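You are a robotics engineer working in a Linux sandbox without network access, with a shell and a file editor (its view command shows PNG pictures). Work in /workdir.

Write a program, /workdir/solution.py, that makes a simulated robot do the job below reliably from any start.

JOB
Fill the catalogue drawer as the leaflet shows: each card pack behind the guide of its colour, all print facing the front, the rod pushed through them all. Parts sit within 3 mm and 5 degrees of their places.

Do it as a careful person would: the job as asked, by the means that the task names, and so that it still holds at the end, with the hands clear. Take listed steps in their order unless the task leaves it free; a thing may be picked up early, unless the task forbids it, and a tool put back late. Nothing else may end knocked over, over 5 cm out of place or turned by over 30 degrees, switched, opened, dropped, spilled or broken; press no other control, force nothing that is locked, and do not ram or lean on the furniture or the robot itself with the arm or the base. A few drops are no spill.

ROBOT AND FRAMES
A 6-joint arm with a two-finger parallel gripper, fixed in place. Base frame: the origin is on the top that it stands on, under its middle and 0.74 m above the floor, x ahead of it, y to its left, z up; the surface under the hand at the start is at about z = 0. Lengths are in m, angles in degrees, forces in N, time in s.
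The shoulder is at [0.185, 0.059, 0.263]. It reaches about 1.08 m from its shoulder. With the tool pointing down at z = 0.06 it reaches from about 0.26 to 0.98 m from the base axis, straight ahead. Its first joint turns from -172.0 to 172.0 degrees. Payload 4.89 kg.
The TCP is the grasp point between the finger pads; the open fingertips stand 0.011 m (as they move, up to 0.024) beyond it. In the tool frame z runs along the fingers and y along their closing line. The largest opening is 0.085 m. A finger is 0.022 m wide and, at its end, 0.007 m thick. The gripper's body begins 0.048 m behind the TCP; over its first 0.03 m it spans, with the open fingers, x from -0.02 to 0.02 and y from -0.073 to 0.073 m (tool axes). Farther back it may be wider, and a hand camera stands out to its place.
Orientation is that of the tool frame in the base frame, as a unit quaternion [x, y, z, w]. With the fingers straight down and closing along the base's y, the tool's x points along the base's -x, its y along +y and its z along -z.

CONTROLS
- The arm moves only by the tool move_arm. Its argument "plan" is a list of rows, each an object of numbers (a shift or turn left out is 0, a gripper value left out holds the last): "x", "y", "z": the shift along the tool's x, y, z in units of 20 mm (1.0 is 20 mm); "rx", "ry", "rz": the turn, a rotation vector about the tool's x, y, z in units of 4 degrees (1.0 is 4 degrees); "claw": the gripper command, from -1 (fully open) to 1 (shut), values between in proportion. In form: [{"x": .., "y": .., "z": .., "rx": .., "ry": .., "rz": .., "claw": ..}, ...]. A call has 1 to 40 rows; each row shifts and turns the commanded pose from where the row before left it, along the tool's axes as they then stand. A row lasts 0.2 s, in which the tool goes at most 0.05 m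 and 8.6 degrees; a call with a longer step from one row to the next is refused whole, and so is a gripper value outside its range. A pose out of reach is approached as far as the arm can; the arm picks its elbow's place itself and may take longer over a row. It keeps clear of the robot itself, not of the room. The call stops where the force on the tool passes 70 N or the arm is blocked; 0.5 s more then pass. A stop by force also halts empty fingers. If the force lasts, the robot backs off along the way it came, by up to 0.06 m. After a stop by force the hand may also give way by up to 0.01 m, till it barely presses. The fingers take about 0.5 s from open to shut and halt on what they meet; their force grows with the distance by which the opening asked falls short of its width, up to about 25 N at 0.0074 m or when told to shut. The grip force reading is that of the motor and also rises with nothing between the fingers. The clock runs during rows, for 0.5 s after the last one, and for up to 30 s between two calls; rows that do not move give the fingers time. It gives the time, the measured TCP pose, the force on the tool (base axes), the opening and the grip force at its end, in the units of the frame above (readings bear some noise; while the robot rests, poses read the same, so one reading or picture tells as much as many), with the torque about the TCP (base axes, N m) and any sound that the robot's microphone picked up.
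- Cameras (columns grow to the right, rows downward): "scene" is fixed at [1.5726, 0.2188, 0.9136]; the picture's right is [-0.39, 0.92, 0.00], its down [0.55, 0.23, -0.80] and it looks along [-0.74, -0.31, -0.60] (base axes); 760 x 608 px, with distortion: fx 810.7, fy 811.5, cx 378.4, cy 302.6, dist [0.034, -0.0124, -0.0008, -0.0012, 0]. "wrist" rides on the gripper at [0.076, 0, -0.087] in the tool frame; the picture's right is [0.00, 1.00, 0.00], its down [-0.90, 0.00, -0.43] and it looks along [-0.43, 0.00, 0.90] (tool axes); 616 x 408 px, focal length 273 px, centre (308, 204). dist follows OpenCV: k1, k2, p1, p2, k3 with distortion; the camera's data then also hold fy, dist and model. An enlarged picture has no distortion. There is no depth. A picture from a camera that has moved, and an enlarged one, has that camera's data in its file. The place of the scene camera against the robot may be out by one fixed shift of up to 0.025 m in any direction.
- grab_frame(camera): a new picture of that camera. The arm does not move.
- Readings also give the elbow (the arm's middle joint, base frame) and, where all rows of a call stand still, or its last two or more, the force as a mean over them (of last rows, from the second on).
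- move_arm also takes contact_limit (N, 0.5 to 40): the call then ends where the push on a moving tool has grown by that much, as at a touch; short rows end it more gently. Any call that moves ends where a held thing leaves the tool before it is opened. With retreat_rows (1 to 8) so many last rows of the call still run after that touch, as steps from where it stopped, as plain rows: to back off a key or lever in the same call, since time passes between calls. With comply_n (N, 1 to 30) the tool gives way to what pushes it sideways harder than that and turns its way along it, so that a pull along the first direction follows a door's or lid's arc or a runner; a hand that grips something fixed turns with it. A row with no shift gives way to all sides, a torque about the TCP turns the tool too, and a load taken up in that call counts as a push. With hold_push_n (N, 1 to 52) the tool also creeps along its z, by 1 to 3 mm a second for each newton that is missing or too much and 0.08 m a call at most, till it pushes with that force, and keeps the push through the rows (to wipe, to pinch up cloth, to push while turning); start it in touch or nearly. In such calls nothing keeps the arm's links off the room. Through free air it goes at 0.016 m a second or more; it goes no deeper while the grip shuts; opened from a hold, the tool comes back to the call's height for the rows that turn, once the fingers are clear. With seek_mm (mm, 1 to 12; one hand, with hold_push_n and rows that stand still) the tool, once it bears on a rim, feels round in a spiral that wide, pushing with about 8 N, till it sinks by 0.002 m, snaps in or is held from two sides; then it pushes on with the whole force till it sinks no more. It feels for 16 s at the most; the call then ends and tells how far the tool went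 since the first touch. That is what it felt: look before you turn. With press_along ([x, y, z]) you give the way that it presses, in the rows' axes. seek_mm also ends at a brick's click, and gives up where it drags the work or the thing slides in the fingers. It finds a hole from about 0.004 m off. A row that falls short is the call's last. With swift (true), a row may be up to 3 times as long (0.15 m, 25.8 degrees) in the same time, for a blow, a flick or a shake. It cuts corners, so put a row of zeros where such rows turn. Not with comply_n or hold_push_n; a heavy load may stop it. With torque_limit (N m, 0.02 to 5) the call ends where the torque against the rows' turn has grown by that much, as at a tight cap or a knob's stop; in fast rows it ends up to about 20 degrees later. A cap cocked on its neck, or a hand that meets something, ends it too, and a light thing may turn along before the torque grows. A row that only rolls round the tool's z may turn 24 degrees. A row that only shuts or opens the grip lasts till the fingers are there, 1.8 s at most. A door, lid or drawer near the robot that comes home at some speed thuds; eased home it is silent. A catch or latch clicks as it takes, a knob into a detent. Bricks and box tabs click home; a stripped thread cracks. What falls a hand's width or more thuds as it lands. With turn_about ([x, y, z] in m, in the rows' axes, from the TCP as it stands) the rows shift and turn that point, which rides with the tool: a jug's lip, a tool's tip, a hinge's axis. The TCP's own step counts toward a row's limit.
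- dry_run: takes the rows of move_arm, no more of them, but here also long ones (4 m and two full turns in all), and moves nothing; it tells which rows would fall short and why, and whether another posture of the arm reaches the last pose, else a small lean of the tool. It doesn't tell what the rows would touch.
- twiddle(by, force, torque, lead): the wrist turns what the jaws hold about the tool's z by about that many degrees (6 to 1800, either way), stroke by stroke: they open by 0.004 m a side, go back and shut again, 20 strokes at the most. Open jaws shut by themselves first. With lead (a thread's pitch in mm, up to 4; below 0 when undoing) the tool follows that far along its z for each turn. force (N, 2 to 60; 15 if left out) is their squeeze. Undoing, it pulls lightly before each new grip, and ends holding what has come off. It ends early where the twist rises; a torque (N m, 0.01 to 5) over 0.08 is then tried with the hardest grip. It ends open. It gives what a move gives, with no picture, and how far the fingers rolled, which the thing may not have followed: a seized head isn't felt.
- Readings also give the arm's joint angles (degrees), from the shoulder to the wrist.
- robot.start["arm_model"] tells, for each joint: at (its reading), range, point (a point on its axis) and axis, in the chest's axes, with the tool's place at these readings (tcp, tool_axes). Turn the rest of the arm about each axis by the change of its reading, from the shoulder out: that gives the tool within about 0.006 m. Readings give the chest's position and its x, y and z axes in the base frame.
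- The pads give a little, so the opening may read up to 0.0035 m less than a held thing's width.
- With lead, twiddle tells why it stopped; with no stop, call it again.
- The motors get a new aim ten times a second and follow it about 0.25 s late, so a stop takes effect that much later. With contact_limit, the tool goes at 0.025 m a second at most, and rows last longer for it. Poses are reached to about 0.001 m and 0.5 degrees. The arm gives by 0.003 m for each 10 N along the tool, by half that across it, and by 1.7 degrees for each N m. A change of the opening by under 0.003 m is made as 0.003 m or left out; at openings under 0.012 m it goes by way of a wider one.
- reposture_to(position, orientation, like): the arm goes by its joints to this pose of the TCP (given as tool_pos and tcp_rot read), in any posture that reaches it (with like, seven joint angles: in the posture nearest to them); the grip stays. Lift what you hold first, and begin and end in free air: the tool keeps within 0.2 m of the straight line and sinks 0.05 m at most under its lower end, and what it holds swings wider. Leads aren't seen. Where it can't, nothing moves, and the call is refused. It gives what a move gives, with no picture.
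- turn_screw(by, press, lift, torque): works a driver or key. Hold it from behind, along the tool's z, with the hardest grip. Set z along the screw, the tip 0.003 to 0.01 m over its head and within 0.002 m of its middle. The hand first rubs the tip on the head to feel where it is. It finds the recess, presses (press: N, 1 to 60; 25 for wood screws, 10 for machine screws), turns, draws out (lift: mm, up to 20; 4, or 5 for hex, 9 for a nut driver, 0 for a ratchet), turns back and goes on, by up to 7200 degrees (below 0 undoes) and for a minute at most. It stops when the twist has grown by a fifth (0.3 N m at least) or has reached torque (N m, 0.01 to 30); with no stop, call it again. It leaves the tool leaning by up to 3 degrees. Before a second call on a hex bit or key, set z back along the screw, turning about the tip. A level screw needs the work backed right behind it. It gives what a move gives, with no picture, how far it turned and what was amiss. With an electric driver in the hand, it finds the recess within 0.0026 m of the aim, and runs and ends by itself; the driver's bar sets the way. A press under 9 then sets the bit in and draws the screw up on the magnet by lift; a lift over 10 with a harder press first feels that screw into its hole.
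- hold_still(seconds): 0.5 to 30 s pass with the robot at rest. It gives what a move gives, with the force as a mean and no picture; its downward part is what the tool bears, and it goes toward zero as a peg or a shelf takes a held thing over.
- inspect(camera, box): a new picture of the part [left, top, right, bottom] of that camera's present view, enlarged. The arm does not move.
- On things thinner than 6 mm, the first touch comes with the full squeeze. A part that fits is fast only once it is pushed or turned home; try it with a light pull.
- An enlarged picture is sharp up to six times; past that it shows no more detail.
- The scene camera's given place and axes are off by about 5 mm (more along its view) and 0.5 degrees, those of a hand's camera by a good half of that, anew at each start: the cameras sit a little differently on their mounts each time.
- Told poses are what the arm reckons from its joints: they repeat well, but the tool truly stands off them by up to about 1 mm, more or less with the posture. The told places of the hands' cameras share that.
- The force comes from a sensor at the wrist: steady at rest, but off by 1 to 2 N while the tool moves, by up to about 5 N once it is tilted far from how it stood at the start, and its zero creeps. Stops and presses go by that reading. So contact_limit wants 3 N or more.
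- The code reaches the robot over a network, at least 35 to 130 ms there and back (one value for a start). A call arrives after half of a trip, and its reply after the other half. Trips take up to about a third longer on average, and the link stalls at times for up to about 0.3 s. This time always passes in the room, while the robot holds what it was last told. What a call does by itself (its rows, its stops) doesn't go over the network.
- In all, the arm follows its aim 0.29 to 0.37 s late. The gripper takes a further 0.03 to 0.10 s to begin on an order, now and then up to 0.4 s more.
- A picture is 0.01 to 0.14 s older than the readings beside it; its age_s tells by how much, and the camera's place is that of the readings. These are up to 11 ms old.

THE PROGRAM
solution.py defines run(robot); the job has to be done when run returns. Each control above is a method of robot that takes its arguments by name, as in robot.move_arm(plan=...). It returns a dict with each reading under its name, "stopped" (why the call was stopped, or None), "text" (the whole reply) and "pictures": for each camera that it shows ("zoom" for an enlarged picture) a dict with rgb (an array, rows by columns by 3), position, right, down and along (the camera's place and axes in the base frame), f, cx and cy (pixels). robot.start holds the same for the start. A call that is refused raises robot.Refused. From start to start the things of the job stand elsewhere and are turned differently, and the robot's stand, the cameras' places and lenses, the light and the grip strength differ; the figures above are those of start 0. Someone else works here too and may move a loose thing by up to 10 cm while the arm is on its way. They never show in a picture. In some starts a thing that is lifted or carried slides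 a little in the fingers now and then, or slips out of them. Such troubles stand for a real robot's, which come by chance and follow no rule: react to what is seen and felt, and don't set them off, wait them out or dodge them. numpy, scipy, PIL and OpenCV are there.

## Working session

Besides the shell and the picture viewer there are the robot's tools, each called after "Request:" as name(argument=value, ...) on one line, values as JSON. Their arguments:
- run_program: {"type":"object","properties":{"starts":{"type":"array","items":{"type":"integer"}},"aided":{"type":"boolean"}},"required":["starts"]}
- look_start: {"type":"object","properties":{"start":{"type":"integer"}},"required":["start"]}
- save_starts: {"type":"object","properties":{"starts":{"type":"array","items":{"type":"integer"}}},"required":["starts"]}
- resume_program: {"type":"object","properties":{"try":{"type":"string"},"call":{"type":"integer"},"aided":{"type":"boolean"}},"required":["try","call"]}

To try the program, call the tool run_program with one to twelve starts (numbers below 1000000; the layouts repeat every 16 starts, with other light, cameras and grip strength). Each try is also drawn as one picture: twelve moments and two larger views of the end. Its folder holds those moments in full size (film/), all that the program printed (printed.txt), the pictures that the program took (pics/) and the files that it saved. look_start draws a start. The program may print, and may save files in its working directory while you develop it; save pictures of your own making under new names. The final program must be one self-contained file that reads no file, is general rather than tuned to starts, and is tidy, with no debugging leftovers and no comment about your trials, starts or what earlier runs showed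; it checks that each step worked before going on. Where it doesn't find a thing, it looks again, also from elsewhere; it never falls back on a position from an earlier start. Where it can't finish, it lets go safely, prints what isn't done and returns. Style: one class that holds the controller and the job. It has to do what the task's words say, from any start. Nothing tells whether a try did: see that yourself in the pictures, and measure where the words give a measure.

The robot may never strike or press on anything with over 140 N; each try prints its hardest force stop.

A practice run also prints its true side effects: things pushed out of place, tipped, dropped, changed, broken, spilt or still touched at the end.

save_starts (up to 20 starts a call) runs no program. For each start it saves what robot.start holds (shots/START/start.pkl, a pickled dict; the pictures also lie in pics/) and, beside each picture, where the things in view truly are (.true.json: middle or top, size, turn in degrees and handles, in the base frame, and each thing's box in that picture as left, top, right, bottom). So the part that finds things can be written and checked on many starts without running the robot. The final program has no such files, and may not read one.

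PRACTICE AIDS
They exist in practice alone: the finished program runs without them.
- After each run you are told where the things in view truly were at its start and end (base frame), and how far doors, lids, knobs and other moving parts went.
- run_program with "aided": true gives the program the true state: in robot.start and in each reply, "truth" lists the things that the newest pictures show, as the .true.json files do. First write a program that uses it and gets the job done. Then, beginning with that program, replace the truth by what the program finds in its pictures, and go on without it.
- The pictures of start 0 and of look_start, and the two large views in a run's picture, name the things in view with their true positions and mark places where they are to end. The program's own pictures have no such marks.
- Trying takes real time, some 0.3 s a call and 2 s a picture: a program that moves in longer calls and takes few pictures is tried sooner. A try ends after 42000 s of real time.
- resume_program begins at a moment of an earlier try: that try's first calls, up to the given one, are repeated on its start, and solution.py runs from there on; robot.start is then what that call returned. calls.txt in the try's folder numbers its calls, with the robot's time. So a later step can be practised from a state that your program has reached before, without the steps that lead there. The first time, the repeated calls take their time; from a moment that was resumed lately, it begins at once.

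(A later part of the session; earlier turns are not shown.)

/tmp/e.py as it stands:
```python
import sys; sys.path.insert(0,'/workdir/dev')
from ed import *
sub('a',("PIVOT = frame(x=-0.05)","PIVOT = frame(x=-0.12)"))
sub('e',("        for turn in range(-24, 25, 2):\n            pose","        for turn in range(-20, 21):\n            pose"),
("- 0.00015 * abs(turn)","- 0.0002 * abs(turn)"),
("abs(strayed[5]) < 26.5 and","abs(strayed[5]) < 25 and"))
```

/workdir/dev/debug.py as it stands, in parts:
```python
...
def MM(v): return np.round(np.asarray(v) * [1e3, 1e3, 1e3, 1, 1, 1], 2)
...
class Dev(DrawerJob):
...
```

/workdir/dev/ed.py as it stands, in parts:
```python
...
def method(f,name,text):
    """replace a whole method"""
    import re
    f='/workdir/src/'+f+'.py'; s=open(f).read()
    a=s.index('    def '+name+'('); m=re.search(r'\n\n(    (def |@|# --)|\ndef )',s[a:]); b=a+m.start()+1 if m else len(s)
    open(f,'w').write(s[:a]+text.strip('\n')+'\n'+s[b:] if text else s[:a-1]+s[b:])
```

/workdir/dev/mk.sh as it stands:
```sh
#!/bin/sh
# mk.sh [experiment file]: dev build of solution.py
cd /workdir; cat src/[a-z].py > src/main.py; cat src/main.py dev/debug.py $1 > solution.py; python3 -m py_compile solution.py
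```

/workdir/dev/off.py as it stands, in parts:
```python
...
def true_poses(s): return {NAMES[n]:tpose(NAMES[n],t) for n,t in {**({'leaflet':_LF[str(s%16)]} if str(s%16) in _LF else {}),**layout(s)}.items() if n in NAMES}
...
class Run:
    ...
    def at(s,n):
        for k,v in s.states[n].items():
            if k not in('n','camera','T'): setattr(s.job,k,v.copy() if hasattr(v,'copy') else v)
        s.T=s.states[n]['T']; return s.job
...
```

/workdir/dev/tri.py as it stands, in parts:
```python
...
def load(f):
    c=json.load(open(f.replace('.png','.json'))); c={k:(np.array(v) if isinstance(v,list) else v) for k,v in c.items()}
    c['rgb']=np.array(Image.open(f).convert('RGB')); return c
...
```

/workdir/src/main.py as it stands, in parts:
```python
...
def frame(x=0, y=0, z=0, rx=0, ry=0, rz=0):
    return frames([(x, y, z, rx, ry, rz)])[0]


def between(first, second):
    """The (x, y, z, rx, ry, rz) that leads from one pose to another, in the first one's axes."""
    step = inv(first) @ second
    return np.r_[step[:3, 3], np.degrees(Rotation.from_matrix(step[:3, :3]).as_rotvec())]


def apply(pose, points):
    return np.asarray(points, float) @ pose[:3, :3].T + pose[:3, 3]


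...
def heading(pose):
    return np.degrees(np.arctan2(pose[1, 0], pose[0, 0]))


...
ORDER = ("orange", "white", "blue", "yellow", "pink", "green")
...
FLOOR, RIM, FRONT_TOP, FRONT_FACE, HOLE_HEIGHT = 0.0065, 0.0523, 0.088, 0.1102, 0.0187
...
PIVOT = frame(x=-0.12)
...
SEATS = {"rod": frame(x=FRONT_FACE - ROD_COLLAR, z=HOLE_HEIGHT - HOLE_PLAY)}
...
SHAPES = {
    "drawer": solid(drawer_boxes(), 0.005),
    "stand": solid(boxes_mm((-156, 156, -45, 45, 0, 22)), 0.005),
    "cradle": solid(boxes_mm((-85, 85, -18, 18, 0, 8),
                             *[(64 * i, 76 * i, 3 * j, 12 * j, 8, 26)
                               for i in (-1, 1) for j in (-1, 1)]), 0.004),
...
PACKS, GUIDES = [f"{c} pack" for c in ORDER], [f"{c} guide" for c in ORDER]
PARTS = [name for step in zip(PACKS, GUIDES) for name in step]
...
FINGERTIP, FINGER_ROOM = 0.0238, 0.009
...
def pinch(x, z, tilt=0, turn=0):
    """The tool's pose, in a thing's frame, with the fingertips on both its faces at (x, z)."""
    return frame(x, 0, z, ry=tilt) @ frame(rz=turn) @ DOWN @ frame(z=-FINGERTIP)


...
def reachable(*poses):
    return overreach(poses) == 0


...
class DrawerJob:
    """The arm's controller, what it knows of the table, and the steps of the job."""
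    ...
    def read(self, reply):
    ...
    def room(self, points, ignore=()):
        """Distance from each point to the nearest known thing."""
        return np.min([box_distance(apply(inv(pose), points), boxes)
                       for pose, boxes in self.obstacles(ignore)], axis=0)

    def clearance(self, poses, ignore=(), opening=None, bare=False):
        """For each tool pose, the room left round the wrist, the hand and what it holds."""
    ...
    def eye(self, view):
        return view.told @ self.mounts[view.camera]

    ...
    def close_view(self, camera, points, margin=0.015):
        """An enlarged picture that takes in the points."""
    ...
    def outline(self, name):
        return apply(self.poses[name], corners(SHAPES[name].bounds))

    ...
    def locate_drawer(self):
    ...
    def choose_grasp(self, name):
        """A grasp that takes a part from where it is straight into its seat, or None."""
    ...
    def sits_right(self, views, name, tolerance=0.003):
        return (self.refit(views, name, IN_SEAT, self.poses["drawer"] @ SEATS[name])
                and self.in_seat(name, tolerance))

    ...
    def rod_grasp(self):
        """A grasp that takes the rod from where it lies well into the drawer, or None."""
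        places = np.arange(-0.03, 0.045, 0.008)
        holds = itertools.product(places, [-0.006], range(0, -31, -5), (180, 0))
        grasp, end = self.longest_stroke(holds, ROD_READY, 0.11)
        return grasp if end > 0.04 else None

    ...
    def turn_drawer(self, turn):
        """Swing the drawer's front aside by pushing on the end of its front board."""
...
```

View /workdir/runs/055_start174/film.png

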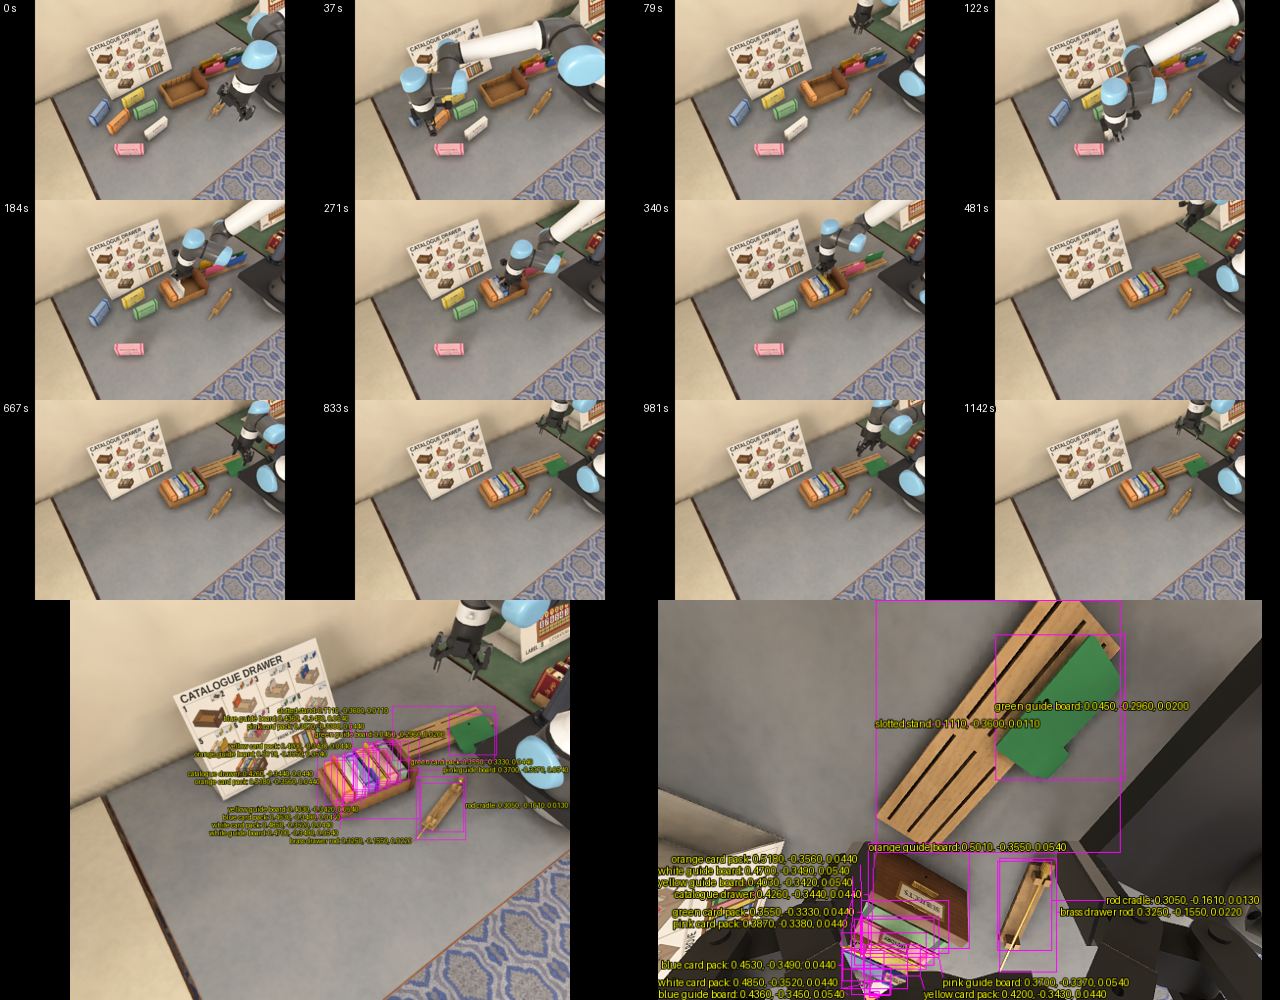

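```bash
cd /workdir && sed -n '/> start_rod/,$p' runs/055_start165/log.txt | grep -vE "^measure0|back ink|^SITS|^TRUE" | sed -n '/show_rod/,/check_all/p' | cut -c1-200; cat dev/off.py | head -40
```

```text
> show_rod [] (after call 359)
  #360 t=623 move 21  p=[ 495.4 -324.7  156.7] w=4.3 F=[0.0, 0.5, -0.7] M=[-0.03, 0.02, 0.0]   
measure drawer pics [361, 363] match 0.85 moved [ 0.23  0.35 -0.25 -0.    0.01 -0.06] ERR [-1.1 -0.  -0.2] yaw -0.2 tilt 0 cpu 0.2
measure rod pics [361, 362] match 0.91 moved [ 0.02 -0.04  0.72  0.   -0.04  0.06] ERR [-0.4 -0.2  0.6] yaw -0.2 tilt 15 cpu 0.1
HOLD rod tool in part [-17.98   0.03 -17.17  -0.03  -0.02   0.08] vs seat [-10.76  -0.06 122.57  -0.03  -0.18 144.  ]
  #364 t=628 move 19  p=[ 218.7 -259.3  144.6] w=4.3 F=[-0.2, 0.8, -0.5] M=[-0.11, -0.06, -0.01]   
  #365 t=634 move 26 {'contact_limit': 4} p=[ 220.9 -248.8   34.8] w=4.3 F=[-0.2, 0.3, -0.2] M=[-0.03, -0.06, -0.01]   
measure drawer pics [366] match 0.86 moved [-0.15 -0.1  -0.01  0.    0.01  0.1 ] ERR [-1.  0. -0.] yaw -0.1 tilt 0 cpu 0.2
> enter_hole [] (after call 366)
  #367 t=637 move 17 {'contact_limit': 6} p=[ 235.6 -253.3   34.2] w=4.3 F=[-2.3, 0.7, -0.6] M=[-0.06, -0.14, -0.01] stopped in row 10: the force on the tool changed by as much as was asked; the comma
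    feel False vs seat [226.02  -0.02  -0.03  -0.17   0.22  -0.25]
  #368 t=638 move 3  p=[ 230.8 -251.8   34.9] w=4.3 F=[-0.3, 1.3, -0.8] M=[-0.18, -0.06, -0.02]   
  #369 t=642 move 14 {'contact_limit': 6} p=[ 247.  -256.    31.9] w=4.3 F=[-0.3, 1.5, -0.4] M=[-0.19, -0.04, 0.0]   
    feel True vs seat [214.44   0.01  -2.47  -0.12  -0.23  -0.14]
  #370 t=649 move 37 {'contact_limit': 8} p=[ 329.3 -275.6   34.6] w=4.3 F=[-0.2, 0.4, -0.8] M=[-0.06, -0.05, -0.03] stopped in row 32: the force on the tool changed by as much as was asked; the comma
    feel False vs seat [129.87   0.47   0.18   0.01  -0.33  -0.14]
> release [] (after call 370)
  #371 t=650 move 1  p=[ 329.2 -275.6   34.6] w=8.2 F=[-0.8, 0.3, 0.3] M=[-0.04, -0.11, -0.03]   
  #372 t=652 move 5  p=[ 329.2 -275.4   59.6] w=8.2 F=[-0.5, 0.8, -0.3] M=[-0.11, -0.06, -0.03]   
  #373 t=654 move 8  p=[ 329.5 -275.   198.8] w=8.2 F=[-0.4, 0.9, -0.4] M=[-0.11, -0.04, -0.02]   
> gauge_rod [] (after call 373)
  #374 t=657 move 9  p=[ 200.3 -251.   170.1] w=8.2 F=[0.4, 0.3, 0.1] M=[-0.03, 0.07, -0.01]   
  #376 t=661 move 17  p=[ 302.2 -333.2  169.7] w=8.2 F=[-0.7, 0.9, 0.2] M=[-0.13, -0.07, -0.02]   
measure drawer pics [378] match 0.86 moved [-0.03 -0.01 -0.02  0.    0.01 -0.01] ERR [-0.9  0.1 -0. ] yaw -0.1 tilt 0 cpu 0.2
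measure rod pics [375, 377] match 0.80 moved [ 0.72  0.24 -0.72 -0.    0.16  0.07] ERR [-0.9  0.7 -0.6] yaw -0.1 tilt 15 cpu 0.1
> advance_rod [] (after call 378)
  #379 t=663 move 1  p=[ 302.2 -333.1  169.7] w=25.0 F=[-0.7, 0.8, 0.0] M=[-0.12, -0.08, -0.01]   
  #380 t=669 move 24  p=[ 225.3 -250.9   71. ] w=25.0 F=[-0.6, 0.3, 0.5] M=[-0.01, -0.07, -0.02]   
CLOSE rod [124.   0.  -4.] along [ 0.  0. -1.] dir -1.0
  #381 t=671 move 7 {'contact_limit': 4} p=[ 224.8 -250.8   31. ] w=25.0 F=[-0.4, 0.7, 0.5] M=[-0.11, -0.05, 0.0]   
  #382 t=672 move 1  p=[ 224.8 -250.8   31.1] w=16.0 F=[-0.7, 0.9, 0.5] M=[-0.12, -0.07, -0.01]   
  #383 t=681 move 40 {'contact_limit': 5} p=[ 331.3 -275.4   36.8] w=15.6 F=[-0.9, 1.4, -0.9] M=[-0.19, -0.07, -0.02]   
  #384 t=684 move 14 {'contact_limit': 5} p=[ 349.8 -279.4   36.7] w=15.6 F=[-0.8, 0.9, -0.8] M=[-0.12, -0.05, -0.01]   
    feel True vs seat [ 2.97 -1.03 -0.51 -0.21 -0.15  0.23]
> release [] (after call 384)
  #385 t=686 move 1  p=[ 349.8 -279.4   36.7] w=19.5 F=[-0.7, 1.0, -0.3] M=[-0.14, -0.09, -0.01]   
  #386 t=687 move 5  p=[ 350.  -279.8   61.5] w=19.5 F=[-0.8, 1.1, -0.1] M=[-0.13, -0.1, -0.03]   
  #387 t=690 move 8  p=[ 349.2 -279.8  199.3] w=19.5 F=[-0.8, 0.7, -0.4] M=[-0.07, -0.1, -0.02]   
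< advance_rod False
> gauge_rod [] (after call 387)
  #388 t=691 move 5  p=[ 250.7 -232.9  175. ] w=19.5 F=[-0.4, 0.7, 0.1] M=[-0.09, -0.06, -0.03]   
  #390 t=694 move 9  p=[ 243.4 -274.4  175. ] w=19.5 F=[-0.5, 1.2, 0.2] M=[-0.14, -0.07, -0.01]   
measure drawer pics [392] match 0.86 moved [ 0.01 -0.01 -0.02  0.    0.01 -0.01] ERR [-0.9  0.1 -0. ] yaw -0.1 tilt 0 cpu 0.2
measure rod pics [389, 391] match 0.79 moved [ 0.33 -0.51  0.24  0.   -0.32 -0.16] ERR [-0.8 -0.4  0.4] yaw -0.3 tilt 15 cpu 0.1
> advance_rod [] (after call 392)
  #393 t=696 move 1  p=[ 243.5 -274.6  174.9] w=25.7 F=[-0.4, 1.3, 0.2] M=[-0.17, -0.04, -0.01]   
  #394 t=698 move 7  p=[ 345.3 -279.    76.1] w=25.7 F=[-1.1, 0.5, 0.5] M=[-0.05, -0.12, -0.03]   
CLOSE rod [124.   0.  -4.] along [-0.17  0.   -0.98] dir -1.0
  #395 t=700 move 7 {'contact_limit': 4} p=[ 345.7 -278.8   36.6] w=25.7 F=[-0.5, 0.9, -0.3] M=[-0.12, -0.05, -0.03]   
  #396 t=701 move 1  p=[ 345.7 -278.8   36.6] w=15.6 F=[-0.5, 0.7, 0.0] M=[-0.09, -0.01, -0.03]   
  #397 t=704 move 13 {'contact_limit': 5} p=[ 348.6 -279.4   37. ] w=15.6 F=[-1.4, 1.1, -0.1] M=[-0.11, -0.09, -0.03] stopped in row 10: the force on the tool changed by as much as was asked; the comm
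    feel False vs seat [ 0.01 -0.37  0.45  0.01  0.02  0.09]
> release [] (after call 397)
  #398 t=705 move 1  p=[ 348.6 -279.4   37. ] w=19.5 F=[-0.5, 0.7, -0.4] M=[-0.08, -0.07, -0.03]   
  #399 t=707 move 5  p=[ 348.3 -278.8   62.2] w=19.5 F=[-0.5, 1.2, -0.4] M=[-0.16, -0.06, -0.06]   
  #400 t=709 move 8  p=[ 347.7 -279.4  200.1] w=19.5 F=[-1.3, 0.3, -0.5] M=[-0.03, -0.18, -0.03]   
< advance_rod True
> gauge_rod [] (after call 400)
  #401 t=711 move 6  p=[ 251.3 -232.5  175.5] w=19.5 F=[-0.3, 0.6, -0.1] M=[-0.06, -0.04, -0.01]   
  #403 t=714 move 9  p=[ 244.1 -274.6  175.4] w=19.5 F=[-0.8, 1.4, 0.1] M=[-0.2, -0.11, -0.01]   
measure drawer pics [405] match 0.86 moved [-0.01  0.01 -0.02  0.    0.01  0.01] ERR [-0.9  0.1 -0. ] yaw -0.1 tilt 0 cpu 0.1
measure rod pics [402, 404] match 0.79 moved [-0.29 -0.15  0.34 -0.   -0.3  -0.12] ERR [-0.3 -0.6  0.5] yaw -0.2 tilt 15 cpu 0.0
> check_all [] (after call 405)
import sys,os,glob,json,pickle,numpy as np,cv2,importlib.util
os.system('cd /workdir; cat src/[a-z].py > src/main.py')
sys.path[:0]=['/workdir/src','/workdir/dev']
from main import *
import main
from PIL import Image
from truth import layout
np.set_printoptions(suppress=True,linewidth=220,precision=2)
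NAMES = {"catalogue drawer": "drawer", "brass drawer rod": "rod", "rod cradle": "cradle", "slotted stand": "stand", "leaflet": "leaflet"}
for _c in ORDER: NAMES[_c + " card pack"] = _c + " pack"; NAMES[_c + " guide board"] = _c + " guide"
def MM(v): return np.round(np.asarray(v) * [1e3, 1e3, 1e3, 1, 1, 1], 2)
def tpose(name,t):
    p=frame(*t['centre'],rz=t['yaw'])
    if name=='leaflet': p=p@frame(y=-0.021)
    if name=='leaflet' or name in('drawer','stand','cradle') or ('pack' in name and t['centre'][2]<0.04): p[2,3]=0; return p
    return p@frame(z=-SHAPES[name].bounds.mean(0)[2])
_LF=json.load(open('/workdir/dev/leaflets.json'))
def true_poses(s): return {NAMES[n]:tpose(NAMES[n],t) for n,t in {**({'leaflet':_LF[str(s%16)]} if str(s%16) in _LF else {}),**layout(s)}.items() if n in NAMES}
def pic(f):
    c=json.load(open(f[:-4]+'.json')); c['rgb']=np.array(Image.open(f).convert('RGB')); return c
class Run:
    def __init__(s,d):
        s.d=d=glob.glob(f'/workdir/runs/{d}')[0]; s.start=int(d.split('start')[-1].split('_')[0])
        s.states={st['n']:st for st in pickle.load(open(d+'/states.pkl','rb'))}
        s.job=j=DrawerJob.__new__(DrawerJob); j.random=np.random.default_rng(0); j.pace=.045; j.stopped=None
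        s.at(min(s.states))
        j.lenses={c:j.as_view(c,pic(sorted(glob.glob(f'{d}/pics/*_{c}.png'))[0])) for c in('wrist','scene')}
        s.true=true_poses(s.start)
    def at(s,n):
        for k,v in s.states[n].items():
            if k not in('n','camera','T'): setattr(s.job,k,v.copy() if hasattr(v,'copy') else v)
        s.T=s.states[n]['T']; return s.job
    def file(s,n):
        fs=sorted(glob.glob(f'{s.d}/pics/*.png'),key=lambda f:int(os.path.basename(f).split('_')[0]))
        return fs[len(fs)-len(s.states)+sorted(s.states).index(n)]
    def view(s,n):
        j=s.job; keep=j.tool,j.opening; st=s.states[n]; j.tool,j.opening=st['tool'],st['opening']
        p=pic(s.file(n)); v=j.as_view(st['camera'],p); v.raw=p['rgb']; v.n=n; j.tool,j.opening=keep
        if st['camera']=='wrist': j.camera_in_tool=inv(st['tool'])@v.told
        return v
```

```bash
cd /workdir && cat > dev/when.py <<'E'
import sys,glob,pickle,numpy as np
sys.path.insert(0,'/workdir/src'); from main import *
np.set_printoptions(suppress=True,linewidth=220,precision=1)
for d in sorted(glob.glob('/workdir/runs/'+sys.argv[1])):
    S=pickle.load(open(d+'/states.pkl','rb')); print(d); prev=None
    for s in S:
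        if len(s['seated'])<12: continue
        T=s['T']; D=frame(*T['drawer']['centre'][:2],rz=T['drawer']['yaw'])
        o=np.array([apply(inv(D@SEATS[n]),T[n]['centre'])[:2]*1e3 for n in PACKS])
        r=apply(inv(D),T['rod']['centre'])*1e3
        key=np.r_[o.ravel(),r]
        if prev is None or abs(key-prev).max()>0.3: print(s['n'],'x',o[:,0],'y',o[:,1],'rod',r,round(T['rod']['yaw']-T['drawer']['yaw'],1))
        prev=key
E
python3 dev/when.py '055_start165'; python3 -c "
import pickle; S=pickle.load(open('/workdir/runs/055_start165/states.pkl','rb')); print(S[-1]['T']['pink pack'], S[-1]['T']['drawer'])"
```

```text
/workdir/runs/055_start165
324 x [-1.  -0.2  0.6 -0.5  0.4 -0.7] y [-0.7  0.2  0.2 -0.1 -0.1 -0.3] rod [ 133.6 -185.1   22. ] -17.0
339 x [-2.  -0.6  1.   0.4  1.7  2.1] y [-0.1  0.4 -0.1 -0.1  0.4  0.6] rod [ 152.1 -147.6   22. ] -9.0
350 x [-1.  -0.6  1.   0.4  1.7  1.1] y [ 0.2  0.4 -0.1 -0.1  0.4  0.4] rod [ 151.9 -146.6   22. ] -9.0
361 x [-1.  -0.6  1.   0.4  1.7  1.1] y [ 0.2  0.4 -0.1 -0.1  0.4  0.4] rod [  0.  -0. 139.] -216.0
366 x [-1.  -0.6  1.   0.4  1.7  1.1] y [ 0.2  0.4 -0.1 -0.1  0.4  0.4] rod [251.8  -1.4  17. ] 0.0
375 x [-1.  -0.6  1.   0.4  1.1  1.1] y [ 0.2  0.4 -0.1 -0.1  3.3  0.4] rod [140.5   0.6  16. ] 0.0
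389 x [-1.  -0.6  1.   0.4  1.1  1.1] y [ 0.2  0.4 -0.1 -0.1  3.3  0.4] rod [13.6 -1.  17. ] 0.0
402 x [-1.  -0.6  1.   0.4  1.1  1.1] y [ 0.2  0.4 -0.1 -0.1  3.3  0.4] rod [10.4 -0.7 17. ] 0.0
{'name': 'pink card pack', 'centre': [0.449, -0.304, 0.044], 'size': [0.125, 0.024, 0.075], 'yaw': -103.0, 'tilt': 0, 'foot_top_z': [0.006, 0.081]} {'name': 'catalogue drawer', 'centre': [0.484, -0.311, 0.044], 'size': [0.236, 0.154, 0.088], 'yaw': 167.0, 'tilt': 0, 'foot_top_z': [0.0, 0.088]}
```

```bash
cd /workdir && cat > dev/when.py <<'E'
import sys,glob,pickle,numpy as np
sys.path.insert(0,'/workdir/src'); from main import *
np.set_printoptions(suppress=True,linewidth=220,precision=1)
for d in sorted(glob.glob('/workdir/runs/'+sys.argv[1])):
    S=pickle.load(open(d+'/states.pkl','rb')); print(d[-12:]); prev=None; on=False
    for s in S:
        on|=s['held']=='rod'
        if not on: continue
        T=s['T']; D=frame(*T['drawer']['centre'][:2],rz=heading(s['poses']['drawer']))
        o=np.array([apply(inv(D@SEATS[n]),T[n]['centre'])[:2]*1e3 for n in PACKS])
        r=apply(inv(D),T['rod']['centre'])*1e3
        if prev is None or abs(o-prev).max()>0.5: print('  ',s['n'],'x',o[:,0],'y',o[:,1],'depth',round(236-r[0]))
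        prev=o
E
python3 dev/when.py '055_*'; for f in runs/055_*/log.txt; do sed -n '/> enter_hole/,/check_all/p' $f | grep -E "feel" | awk '{gsub(/[][]/," "); printf "%s %.0f (%s,%s)| ", substr($2,1,1), 226-$5, $6, $7} END {print ""}'; done
```

```text
055_start161
   379 x [ 0.3 -0.2  0.4 -0.2  1.4  0.8] y [-0.1 -0.5 -0.7 -0.1 -0.2  0.4] depth 236
055_start162
   343 x [0.  0.9 1.  0.4 1.2 1.1] y [ 0.4  0.4 -0.8  0.9  0.9  0.7] depth 237
   368 x [-0.1  0.8  1.   0.4  1.5  1.2] y [ 0.4  0.4 -0.8  0.9 -0.   0.7] depth 130
055_start163
   359 x [-0.3 -0.6 -1.3 -0.9 -2.2 -2.2] y [ 0.8  0.5 -0.6  1.   1.1  1.8] depth 237
   385 x [-0.5 -0.8 -1.  -0.9 -2.1 -2. ] y [0.8 0.5 0.3 1.  1.1 1.8] depth 226
055_start165
   361 x [-1.2 -0.8  0.9  0.4  1.8  1.3] y [ 0.2  0.4 -0.1 -0.1  0.4  0.4] depth 236
   375 x [-1.2 -0.7  0.9  0.4  1.1  1.3] y [ 0.2  0.4 -0.1 -0.1  3.3  0.4] depth 96
055_start167
   479 x [ 0.3  0.7 -0.9  0.4  0.8  2.2] y [ 0.3  0.2  0.   0.  -0.  -0. ] depth 236
   491 x [ 0.3  0.7 -0.9  0.4  0.7  2.1] y [ 0.3  0.2  0.   0.   1.  -0. ] depth 73
   505 x [ 0.3  0.7 -0.9  0.4  0.9  2.1] y [ 0.3  0.2  0.   0.  -1.  -0. ] depth 226
055_start168
   341 x [-0.9 -0.3  0.3 -0.2 -0.6  0.7] y [ 0.6  0.6  0.7  0.9  1.1 -0. ] depth 235
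   353 x [-0.9 -0.3  0.3 -0.2 -0.3  0.8] y [ 0.6  0.6  0.7  0.9  2.1 -0. ] depth 81
   367 x [-0.7 -0.3  0.3 -0.2 -0.3  0.8] y [ 1.6  0.6  0.7  0.9  2.1 -0. ] depth 226
055_start169
   351 x [-0.3 -0.5  0.4  1.1  0.9  1.7] y [1. 2. 0. 1. 0. 0.] depth 236
   363 x [-0.2 -0.5  0.4  1.1  0.9  1.7] y [1. 2. 0. 1. 1. 0.] depth 102
055_start171
   353 x [-0.3  1.2  1.7  0.3  1.8  1.3] y [0.1 0.1 0.1 0.  0.  1. ] depth 236
   379 x [-0.4  1.2  0.7  0.2 -1.2  0.3] y [0.1 0.1 0.1 2.  0.9 0.9] depth 225
055_start172
   376 x [-0.8  0.5  1.  -0.3 -0.7 -2. ] y [2.3 0.9 0.6 0.9 0.9 1.2] depth 236
   402 x [ 0.   0.4  1.  -0.3 -0.6 -2. ] y [2.1 0.9 0.6 0.9 0.9 1.2] depth 227
055_start173
   435 x [-0.6 -0.5  0.6  0.2  1.1  1.9] y [ 1.6  0.6 -0.1  0.9  1.2  1.4] depth 237
   447 x [-0.6 -0.5  0.6  0.2  1.1  0.9] y [ 1.6  0.6 -0.1  0.9  1.2  1.2] depth 98
   461 x [-0.6 -0.5  0.6  0.2  0.8  0.9] y [ 1.6  0.6 -0.1  0.9  2.1  1.2] depth 227
055_start174
055_start175
   351 x [-0.   0.1 -0.4  0.4  1.3  1.7] y [ 1.6 -0.3  0.7 -0.1 -0.8  0.4] depth 236
   363 x [ 0.   0.2 -0.4  0.4  2.2  1.7] y [ 1.6 -0.3  0.7 -0.1 -0.6  0.4] depth 80
   376 x [ 0.1  0.2 -0.4  0.4  1.3  1.6] y [ 1.6 -0.3  0.7 -0.1 -0.8  0.4] depth 156
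   402 x [ 0.1  0.2 -0.4  0.4  2.2  1.7] y [ 1.6 -0.3  0.7 -0.1 -0.6  0.4] depth 226
T 12 (-0.4,0.74)| T 83 (-0.43,0.03)| T 177 (-0.83,-0.22)| F 204 (0.11,0.12)| F 225 (0.17,-0.06)| 
T 12 (-0.55,0.7)| T 70 (0.05,-0.22)| T 131 (0.51,-0.45)| T 179 (-0.39,0.73)| F 202 (0.17,0.7)| F 225 (-0.16,-0.03)| 
T 12 (-0.33,2.25)| T 57 (0.31,0.86)| F 226 (-0.11,0.6)| 
F -0 (-0.02,-0.03)| T 12 (0.01,-2.47)| F 96 (0.47,0.18)| T 223 (-1.03,-0.51)| F 226 (-0.37,0.45)| 
T 12 (-0.22,1.32)| T 73 (0.09,0.51)| F 226 (-0.35,1.)| 
T 10 (-0.06,1.14)| T 81 (-0.11,2.05)| F 224 (-0.45,0.27)| 
T 11 (0.14,0.37)| T 103 (0.08,1.89)| T 226 (0.2,0.4)| 
T 12 (-0.54,0.94)| T 115 (0.18,1.56)| F 226 (0.39,0.61)| 
T 11 (0.96,2.26)| T 63 (0.8,1.71)| F 225 (0.5,1.92)| 
T 11 (-0.29,0.52)| T 98 (-0.42,0.81)| F 225 (-0.4,0.94)| 

T 12 (0.09,2.19)| T 80 (-0.2,2.08)| T 156 (0.13,1.35)| T 221 (0.25,0.28)| F 224 (-0.36,0.39)| 
```

```bash
cd /workdir && cat > dev/rodtilt.py <<'E'
import sys,glob,pickle,numpy as np
sys.path.insert(0,'/workdir/src'); from main import *
np.set_printoptions(suppress=True,linewidth=220,precision=1)
for d in sorted(glob.glob('/workdir/runs/'+sys.argv[1])):
    S=[s for s in pickle.load(open(d+'/states.pkl','rb')) if s['held']=='rod']
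    if not S: continue
    s=S[-1]; t=s['T']['rod']; p=s['poses']['rod']
    print(d[-12:],s['n'],'true centre',t['centre'][2]*1e3,'knob',np.mean(t['foot_top_z'])*1e3,t['foot_top_z'],'believed tip/centre/knob',apply(p,[(-.126,0,0),(0,0,0),(.118,0,0)])[:,2]*1e3,'grasp x',(inv(s['in_hand'])[0,3]*1e3).round())
E
python3 dev/rodtilt.py '055_*'; cat dev/res.py; grep -A8 "> turn_drawer" runs/055_start165/log.txt | cut -c1-150
```

```text
055_start161 384 true centre 17.0 knob 17.0 [0.006, 0.028] believed tip/centre/knob [18.6 18.4 18.2] grasp x 7.0
055_start162 348 true centre 17.0 knob 17.5 [0.007, 0.028] believed tip/centre/knob [17.6 17.4 17.2] grasp x 33.0
055_start163 364 true centre 20.0 knob 20.0 [0.01, 0.03] believed tip/centre/knob [19.5 19.9 20.2] grasp x 23.0
055_start165 366 true centre 17.0 knob 16.5 [-0.002, 0.035] believed tip/centre/knob [18.2 17.7 17.2] grasp x 18.0
055_start167 484 true centre 17.0 knob 17.0 [0.007, 0.027] believed tip/centre/knob [17.4 17.5 17.5] grasp x 34.0
055_start168 346 true centre 17.0 knob 17.0 [0.007, 0.027] believed tip/centre/knob [17.8 17.9 17.9] grasp x 8.0
055_start169 356 true centre 18.0 knob 17.5 [0.008, 0.027] believed tip/centre/knob [17.9 18.2 18.4] grasp x 24.0
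055_start171 358 true centre 18.0 knob 18.000000000000004 [0.008, 0.028] believed tip/centre/knob [18.5 18.3 18.1] grasp x 17.0
055_start172 381 true centre 19.0 knob 19.0 [0.009, 0.029] believed tip/centre/knob [19.  19.1 19.2] grasp x 26.0
055_start173 440 true centre 17.0 knob 17.0 [0.007, 0.027] believed tip/centre/knob [17.5 17.5 17.4] grasp x 31.0
055_start175 356 true centre 18.0 knob 18.000000000000004 [0.008, 0.028] believed tip/centre/knob [18.3 18.5 18.8] grasp x 36.0
# res.py run call : append the state at that picture call to solution.py
import sys,pickle,base64
st=[s for s in pickle.load(open(f'/workdir/runs/{sys.argv[1]}/states.pkl','rb')) if s['n']==int(sys.argv[2])][0]
open('/workdir/solution.py','a').write(f"\nRESUME={base64.b64encode(pickle.dumps(st))!r}\n")
> turn_drawer [-9] (after call 330)
  #331 t=551 move 1  p=[ 494.9 -371.7  217.5] w=0.0 F=[-0.7, 0.8, 0.3] M=[-0.09, -0.08, 0.0]   
  #332 t=556 move 23  p=[ 375.  -415.9  143.2] w=0.0 F=[0.2, 0.8, 0.2] M=[-0.09, 0.03, -0.01]   
  #333 t=559 move 8 {'contact_limit': 4} p=[ 375.2 -415.7   92.9] w=0.0 F=[-1.0, 0.8, 0.3] M=[-0.12, -0.12, -0.01]   
  #334 t=563 move 15 {'contact_limit': 25} p=[ 367.2 -376.2   95.2] w=0.0 F=[-2.2, -8.8, 3.3] M=[-0.08, 0.03, 0.0]   
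  #335 t=564 move 2  p=[ 365.4 -379.    92.8] w=0.0 F=[-0.2, 1.0, 0.4] M=[-0.12, -0.01, -0.02]   
  #336 t=566 move 5  p=[ 366.  -379.5  118.1] w=0.0 F=[-0.3, 0.6, -0.3] M=[-0.08, -0.02, -0.02]   
  #337 t=567 move 5  p=[ 366.  -379.3  183.1] w=0.0 F=[-0.8, 0.5, -0.4] M=[-0.06, -0.1, -0.03]   
> locate_drawer [] (after call 337)
--
> turn_drawer [-1] (after call 341)
  #342 t=580 move 1  p=[ 515.9 -275.4  217.2] w=0.0 F=[-0.3, 0.0, -0.1] M=[0.0, -0.04, -0.02]   
  #343 t=582 move 6  p=[ 362.4 -382.5  142.9] w=0.0 F=[-0.3, 0.5, 0.1] M=[-0.05, -0.03, -0.02]   
  #344 t=584 move 8 {'contact_limit': 4} p=[ 362.8 -383.    93.9] w=0.0 F=[-0.9, 0.6, 0.2] M=[-0.07, -0.13, 0.01]   
  #345 t=586 move 7 {'contact_limit': 25} p=[ 363.1 -373.2   94.5] w=0.0 F=[-0.5, -4.0, 0.4] M=[-0.1, -0.04, -0.02]   
  #346 t=588 move 2  p=[ 361.9 -378.5   93.4] w=0.0 F=[-0.6, 0.7, 0.0] M=[-0.09, -0.08, -0.01]   
  #347 t=589 move 5  p=[ 362.  -378.3  117.8] w=0.0 F=[-0.2, 0.6, 0.1] M=[-0.07, -0.01, -0.04]   
  #348 t=591 move 5  p=[ 361.9 -378.5  183. ] w=0.0 F=[-1.2, 0.8, -0.2] M=[-0.11, -0.15, -0.03]   
> locate_drawer [] (after call 348)
```

```bash
cd /workdir && for f in runs/0[2-5]*/log.txt; do grep -q "> enter_hole" $f && (echo -n "$(echo $f | cut -c6-18) "; sed -n '/> enter_hole/,/> release/p' $f | grep -E "feel" | awk '{gsub(/[][]/," "); printf "%s %.0f (%s,%s)| ", substr($2,1,1), 226-$5, $6, $7} END {print ""}'); done > /tmp/eh.txt; wc -l /tmp/eh.txt; grep -E "F " /tmp/eh.txt | cut -c1-200
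```

```text
39 /tmp/eh.txt
044_start82/l F -0 (-0.03,-0.08)| F -0 (0.26,2.12)| F -0 (-0.33,-1.88)| F -0 (1.33,0.56)| F -0 (-2.31,0.53)| F 0 (-1.34,1.78)| F 0 (-1.02,3.51)| F 0 (-1.37,0.38)| F 0 (0.98,1.68)| F 0 (-2.56,1.98)| F 
047_start85/l T 11 (0.68,1.01)| F 114 (0.28,-0.17)| 
055_start165/ F -0 (-0.02,-0.03)| T 12 (0.01,-2.47)| F 96 (0.47,0.18)| 
```

```bash
cd /workdir && cat dev/ed.py && python3 - <<'E'
import sys; sys.path.insert(0,'dev')
s=open('src/e.py').read()+open('src/d.py').read()
print([f for f in 'abcde' if 'def enter_hole' in open(f'src/{f}.py').read()],[f for f in 'abcde' if 'def turn_drawer' in open(f'src/{f}.py').read()])
E
ls dev
```

```text
def sub(f,*pairs):
    f='/workdir/src/'+f+'.py'; s=open(f).read()
    for a,b in pairs:
        assert s.count(a)==1,(f,a,s.count(a))
        s=s.replace(a,b)
    open(f,'w').write(s)
def method(f,name,text):
    """replace a whole method"""
    import re
    f='/workdir/src/'+f+'.py'; s=open(f).read()
    a=s.index('    def '+name+'('); m=re.search(r'\n\n(    (def |@|# --)|\ndef )',s[a:]); b=a+m.start()+1 if m else len(s)
    open(f,'w').write(s[:a]+text.strip('\n')+'\n'+s[b:] if text else s[:a-1]+s[b:])
['e'] ['e']
b.sh
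base0.py
d2.py
debug.py
drops.py
ed.py
fall.py
fall.sh
fallen.pkl
fit0.py
gs.py
leaf.py
leaflets.json
lg.sh
mk.sh
mont.py
mover.py
off.py
offs.py
r1.py
r2.py
r3.py
r4.py
r5.py
r6.py
r7.py
res.py
rodfall.py
rods.pkl
rodtilt.py
t.py
t3.py
tr.sh
tri.py
truth.py
turns.py
when.py
x1.py
x10.py
x11.py
x12.py
x2.py
x3.py
x4.py
x5.py
x6.py
x7.py
x8.py
x9.py
```

```bash
cd /workdir && cat > dev/x13.py <<'E'
def packs(job, tag):
    views = job.locate_drawer() + [job.close_view("scene", job.outline("drawer"))]
    out = []
    for n in PACKS:
        DrawerJob.sits_right(job, views, n); m = frame(z=0.0375)
        out.append(MM(between(job.poses['drawer'] @ SEATS[n] @ m, job.poses[n] @ m))[:2])
    out = np.array(out); print(tag, round(heading(job.poses['drawer']), 1), 'x', out[:, 0].round(1), 'y', out[:, 1].round(1))
def experiment(job):
    packs(job, 'before')
    for pace, turn in ((0.001, -8), (0.001, 8), (0.0005, -8), (0.004, 8), (0.002, -8)):
        def feel(legs, limit=4):
            return Dev.feel(job, [(p, pace) for p, _ in legs] if limit == 25 else legs, limit)
        job.feel = feel
        job.turn_drawer(turn)
        packs(job, f'{pace} {turn}')
E
dev/mk.sh dev/x13.py; python3 dev/res.py 055_start165 330
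```

```text
(no output)
```

Request:
resume_program(try="055_start165", call=330, aided=true)

```text
start 165: the program ran to its end; ended at 719 s after 71 calls; force stops 0; side effects: none; picture: runs/056_start165/film.png
truly, at the start (base frame, m): catalogue drawer middle [0.486, -0.33, 0.044], turned 175.0 degrees; green card pack middle [0.752, -0.359, 0.038], turned -179.0 degrees; green guide board middle [0.102, -0.348, 0.053], turned 178.0 degrees; pink card pack middle [0.828, -0.147, 0.038], turned -17.0 degrees; pink guide board middle [0.263, -0.324, 0.053], turned 178.0 degrees; yellow card pack middle [0.736, -0.412, 0.038], turned 174.0 degrees; yellow guide board middle [0.261, -0.384, 0.053], turned 178.0 degrees; blue card pack middle [0.888, -0.5, 0.038], turned -178.0 degrees; blue guide board middle [0.103, -0.318, 0.053], turned 178.0 degrees; white card pack middle [0.717, -0.241, 0.038], turned 36.0 degrees; white guide board middle [0.101, -0.378, 0.053], turned 178.0 degrees; orange card pack middle [0.897, -0.324, 0.038], turned 13.0 degrees; orange guide board middle [0.262, -0.354, 0.053], turned 178.0 degrees; brass drawer rod middle [0.369, -0.134, 0.022], turned 158.0 degrees; slotted stand middle [0.182, -0.351, 0.011], turned 178.0 degrees; leaflet middle [0.483, -0.601, 0.133], turned -179.0 degrees
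truly, at the end (base frame, m): catalogue drawer middle [0.465, -0.309, 0.044], turned 167.0 degrees; green card pack middle [0.398, -0.294, 0.044], turned -103.0 degrees; green guide board middle [0.379, -0.289, 0.054], turned -103.0 degrees; pink card pack middle [0.429, -0.302, 0.044], turned -103.0 degrees; pink guide board middle [0.411, -0.297, 0.054], turned -103.0 degrees; yellow card pack middle [0.46, -0.308, 0.044], turned -103.0 degrees; yellow guide board middle [0.443, -0.304, 0.054], turned -103.0 degrees; blue card pack middle [0.492, -0.316, 0.044], turned -103.0 degrees; blue guide board middle [0.475, -0.311, 0.054], turned -103.0 degrees; white card pack middle [0.524, -0.322, 0.044], turned -103.0 degrees; white guide board middle [0.508, -0.319, 0.054], turned -103.0 degrees; orange card pack middle [0.557, -0.329, 0.044], turned -104.0 degrees; orange guide board middle [0.54, -0.327, 0.054], turned -103.0 degrees; brass drawer rod middle [0.369, -0.134, 0.022], turned 158.0 degrees; rod cradle middle [0.35, -0.126, 0.013], turned 158.0 degrees; leaflet middle [0.483, -0.601, 0.133], turned -179.0 degrees
before 175.2 x [-0.8 -0.4  0.7 -0.1  0.1 -0.7] y [-0.3  0.3 -0.1 -0.5 -0.8 -0.8]
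0.001 -8 167.7 x [-1.  -0.4  0.5  0.6  1.4  1. ] y [ 0.1  0.4  0.2 -0.4 -0.4 -0.8]
0.001 8 175.2 x [-1.  -0.5  0.7 -0.1 -0.5 -1.5] y [ 0.4  0.6 -0.4  0.4  0.2  0.5]
0.0005 -8 167.2 x [-1.  -0.4  0.7  0.5  1.4  1.3] y [ 0.3  0.4 -0.2  0.9  0.8  1.1]
0.004 8 174.0 x [-0.9 -0.3  0.6  0.2  0.2 -0.8] y [ 0.4  0.4 -0.3  0.8  0.9  1.6]
0.002 -8 166.7 x [-1.  -0.4  0.4  0.7  1.4  1.2] y [ 0.8  0.6 -0.1  0.8  1.1  2.2]
```

```bash
cd /workdir && cat dev/t.py; echo ------; cat dev/t3.py; echo -----; cat dev/fall.py | head -60
```

```text
import sys,time; sys.path.insert(0,'/workdir/dev')
from off import *
r=Run('007_start0'); j=r.at(16); j.pace=.045
for s in range(16):
    T=true_poses(s); j.leaflet=T.pop('leaflet'); j.table=frame(*j.leaflet[:2,3]+[0,.01],rz=180); j.poses=T; out=[]; t=time.time()
    for c in ORDER:
        for n in (c+' pack',c+' guide'):
            try:
                g=j.choose_grasp(n); tip=apply(g,(0,0,FINGERTIP)); tl=np.degrees(np.arcsin(g[0,2]))
                if 'pack' in n or abs(tl)>1: out.append(f"{n[:2]}{n.split()[1][0]} {tip[0]*1e3:.0f}/{tl:.0f}")
            except (RuntimeError,TypeError): out.append(n.upper()+' NONE')
            j.poses[n]=j.poses['drawer']@SEATS[n]
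    print(s,out,round(time.time()-t,1))
------
import sys,time; sys.path.insert(0,'/workdir/dev')
from off import *
r=Run('014_start25'); j=r.at(20); j.pace=.045
for s in range(16):
    T=true_poses(s); j.leaflet=T.pop('leaflet'); j.table=frame(*j.leaflet[:2,3]+[0,.01],rz=180); j.poses=T; t=time.time(); j.held=None; j.seated=PARTS
    seat=lambda: T.update({n:T['drawer']@SEATS[n] for n in PARTS})
    seat(); j.drawer_pushed=np.eye(4); gaps=[]; seq=[]
    def go(goal):
        j.aim=j.tool=goal
        if j.held: T[j.held]=goal@j.in_hand
        return True
    def travel(goal):
        path=j.route(goal); pp=np.concatenate([sweep(a,b,.003) for a,b in zip([j.aim,*path],path)]); gaps.append(round(j.clearance(pp).min()*1e3)); go(goal)
    D=lambda g:(round(apply(g,(0,0,FINGERTIP))[0]*1e3),round(np.degrees(np.arcsin(g[0,2]))),int(np.sign(g[0,0])))
    def close_on(n,g): j.held=n; j.in_hand=inv(g); j.opening=width_at(n,g); go(T[n]@g); seq.append(D(g))
    def release(): j.held=None; seq.append(round(j.threaded*1e3)); go(j.within_reach(raised(j.aim,.16)))
    j.travel=travel; j.check_hold=lambda:0; j.close_on=close_on; j.release=release; j.feel=lambda legs,l=4:go(legs[-1][0]); j.grip=lambda o:setattr(j,'opening',o)
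    try:
        turn=j.turn_for_rod(); T['drawer']=T['drawer']@PIVOT@frame(rz=turn)@inv(PIVOT); seat(); g=j.rod_grasp()
        close_on('rod',g)
        hs=np.arange(0.012,0.05,0.002); h=hs[j.clearance(np.array([raised(j.aim,z) for z in hs])).argmax()]; j.aim=raised(j.aim,h)
        j.show_rod(); w=j.way_to_hole(); travel(w[0]); gaps.append(("way",round(j.clearance(w).min()*1e3)))
        j.threaded=j.stroke_end(g,ROD_READY); go(j.rod_at(j.threaded)@g); release()
        while j.threaded<ROD_HOME-.001 and len(seq)<10:
            T['rod']=j.resting_rod(j.threaded); j.advance_rod()
        print(s,turn,seq,gaps,round(time.time()-t,1))
    except RuntimeError as e: print(s,e,seq,gaps)
-----
# multi-resume build: recovers the fallen part at any DROP moment of the given runs
import sys,os,pickle,base64; sys.path.insert(0,'/workdir/dev')
from drops import drops
open('/tmp/xf.py','w').write('''
def experiment(job):
    name = job.fallen
    c = job.robot.T[name]['centre']
    if %s: job.last_seen[name] = frame(c[0] + 0.05, c[1] + 0.04, 0.12)
    job.persist(job.file_part, name)
''' % ('whole' not in sys.argv))
os.system('cd /workdir; dev/mk.sh /tmp/xf.py')
F=pickle.load(open('/tmp/fallen.pkl','rb'))
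out=[]; D=drops()
for i,(d,name,u,ns,at,t) in enumerate(D):
    st=[s for s in pickle.load(open(f'/workdir/runs/{d}/states.pkl','rb')) if s['n']==ns[-1]][0]
    st['fallen']=name
    for k in range(i):
        if D[k][0]==d: st['poses'][D[k][1]]=F[k]
    out.append(st)
open('/workdir/solution.py','a').write(f"\nRESUME={base64.b64encode(pickle.dumps(out))!r}\n")
```

```bash
cd /workdir && python3 - <<'E'
import sys; sys.path.insert(0,'dev'); from ed import *
method('e','turn_for_rod','''
    def turn_for_rod(self):
        """The least turn of the drawer that leaves the rod room in front of it once it is full."""
        known, drawer, options = self.poses, self.poses["drawer"], []
        lane = np.array([(FRONT_FACE + x, 0, HOLE_HEIGHT) for x in np.arange(0.02, 0.27, 0.01)])
        sides = SHAPES["drawer"].starts[::4, :3]
        for turn in range(-20, 21):
            pose = drawer @ PIVOT @ frame(rz=turn) @ inv(PIVOT)
            strayed = between(drawer @ inv(self.drawer_pushed), pose)
            ahead = self.room(apply(pose, lane), ["table", "drawer", *SEATS]).min()
            beside = self.room(apply(pose, sides), ["table", "drawer", *self.seated]).min()
            if turn == 0:
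                options.append((min(ahead, 0.033) + 0.003, turn, pose))
            elif abs(strayed[5]) < 25 and norm(strayed[:2]) < 0.04 and beside > 0.004:
                options.append((min(ahead, 0.033) - 0.0002 * abs(turn), turn, pose))
        try:
            for _, turn, pose in sorted(options, key=lambda option: -option[0]):
                self.poses = {**known, "drawer": pose, **{key: pose @ SEATS[key] for key in PARTS}}
                if self.rod_grasp() is not None:
                    return turn
            raise RuntimeError("there is no room for the rod in front of the drawer")
        finally:
            self.poses = known
''')
E
cat > dev/t4.py <<'E'
import sys,time; sys.path.insert(0,'/workdir/dev')
from off import *
r=Run('007_start0'); j=r.at(16); j.pace=.045
for s in range(16):
    T=true_poses(s); j.leaflet=T.pop('leaflet'); j.table=frame(*j.leaflet[:2,3]+[0,.01],rz=180); j.poses=T; out=[]; t=time.time(); j.held=None; j.drawer_pushed=np.eye(4)
    j.seated=PARTS; late=j.turn_for_rod(); j.seated=[]; turn=j.turn_for_rod()
    side=-np.sign(turn); touch = frame(y=side * 0.088) @ pinch(FRONT_FACE - 0.008, FRONT_TOP - 0.018, turn=-90)
    arc=np.array([T['drawer']@frame(y=side*.007)@touch]+[T["drawer"] @ PIVOT @ frame(rz=a) @ inv(PIVOT) @ touch for a in np.linspace(0, turn, 5)])
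    gap=j.clearance(arc,['drawer'],0).min()
    T['drawer']=T['drawer']@PIVOT@frame(rz=turn)@inv(PIVOT)
    for c in ORDER:
        for n in (c+' pack',c+' guide'):
            try:
                g=j.choose_grasp(n); tip=apply(g,(0,0,FINGERTIP)); tl=np.degrees(np.arcsin(g[0,2]))
                if 'pack' in n and abs(tip[0])>.001 or abs(tl)>1: out.append(f"{n[:2]}{n.split()[1][0]} {tip[0]*1e3:.0f}/{tl:.0f}")
            except (RuntimeError,TypeError): out.append(n.upper()+' NONE')
            j.poses[n]=j.poses['drawer']@SEATS[n]
    print(s,late,turn,round(gap*1e3),reachable(*arc),out,round(time.time()-t,1))
E
python3 dev/t4.py
```

```text
0 0 0 49 True ['blp 42/0', 'grp -38/0'] 3.4
1 -5 -5 25 True ['blp -38/0', 'grp -38/0'] 3.2
2 -13 -13 22 True ['whg 0/10', 'blp 38/0', 'grp -38/0'] 2.9
3 13 13 58 True ['whg 0/20', 'blp -38/0', 'blg -42/15', 'grp -38/0', 'grg -42/15'] 2.2
4 -6 -6 32 True ['blp -38/0', 'grp -38/0'] 2.8
5 -9 -9 26 True ['blp 42/-5', 'grp -38/0'] 3.4
6 0 0 70 True ['whg 0/15', 'blp 38/0', 'blg -42/5', 'grp -38/0', 'grg -42/5'] 2.7
7 -4 -4 36 True ['whg 0/5', 'blp 38/0', 'grp -38/0'] 2.7
8 2 2 66 True ['whg 0/25', 'blp 38/0', 'blg -42/20', 'grp -38/0', 'grg -42/15'] 3.4
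9 -11 -11 53 True ['blp 40/-20', 'grp -38/0'] 3.6
10 0 0 70 True ['whg 0/10', 'blp 38/0', 'blg -42/10', 'grp -38/0', 'grg -42/5'] 3.2
11 -5 -5 49 True ['whg 0/10', 'blp 38/0', 'blg -42/5', 'grp -38/0', 'grg -42/5'] 3.5
12 -17 -17 48 True ['whg 0/5', 'blp 45/0', 'blg -42/5', 'grp -38/0'] 2.4
13 -10 -10 51 True ['blp 38/0', 'grp -38/0'] 3.6
14 -4 -4 42 True ['whg 0/15', 'blp 50/0', 'blg -42/10', 'grp -38/0', 'grg -42/10'] 3.7
15 -15 -15 29 True ['blp -38/0', 'grp -38/0'] 3.0
```

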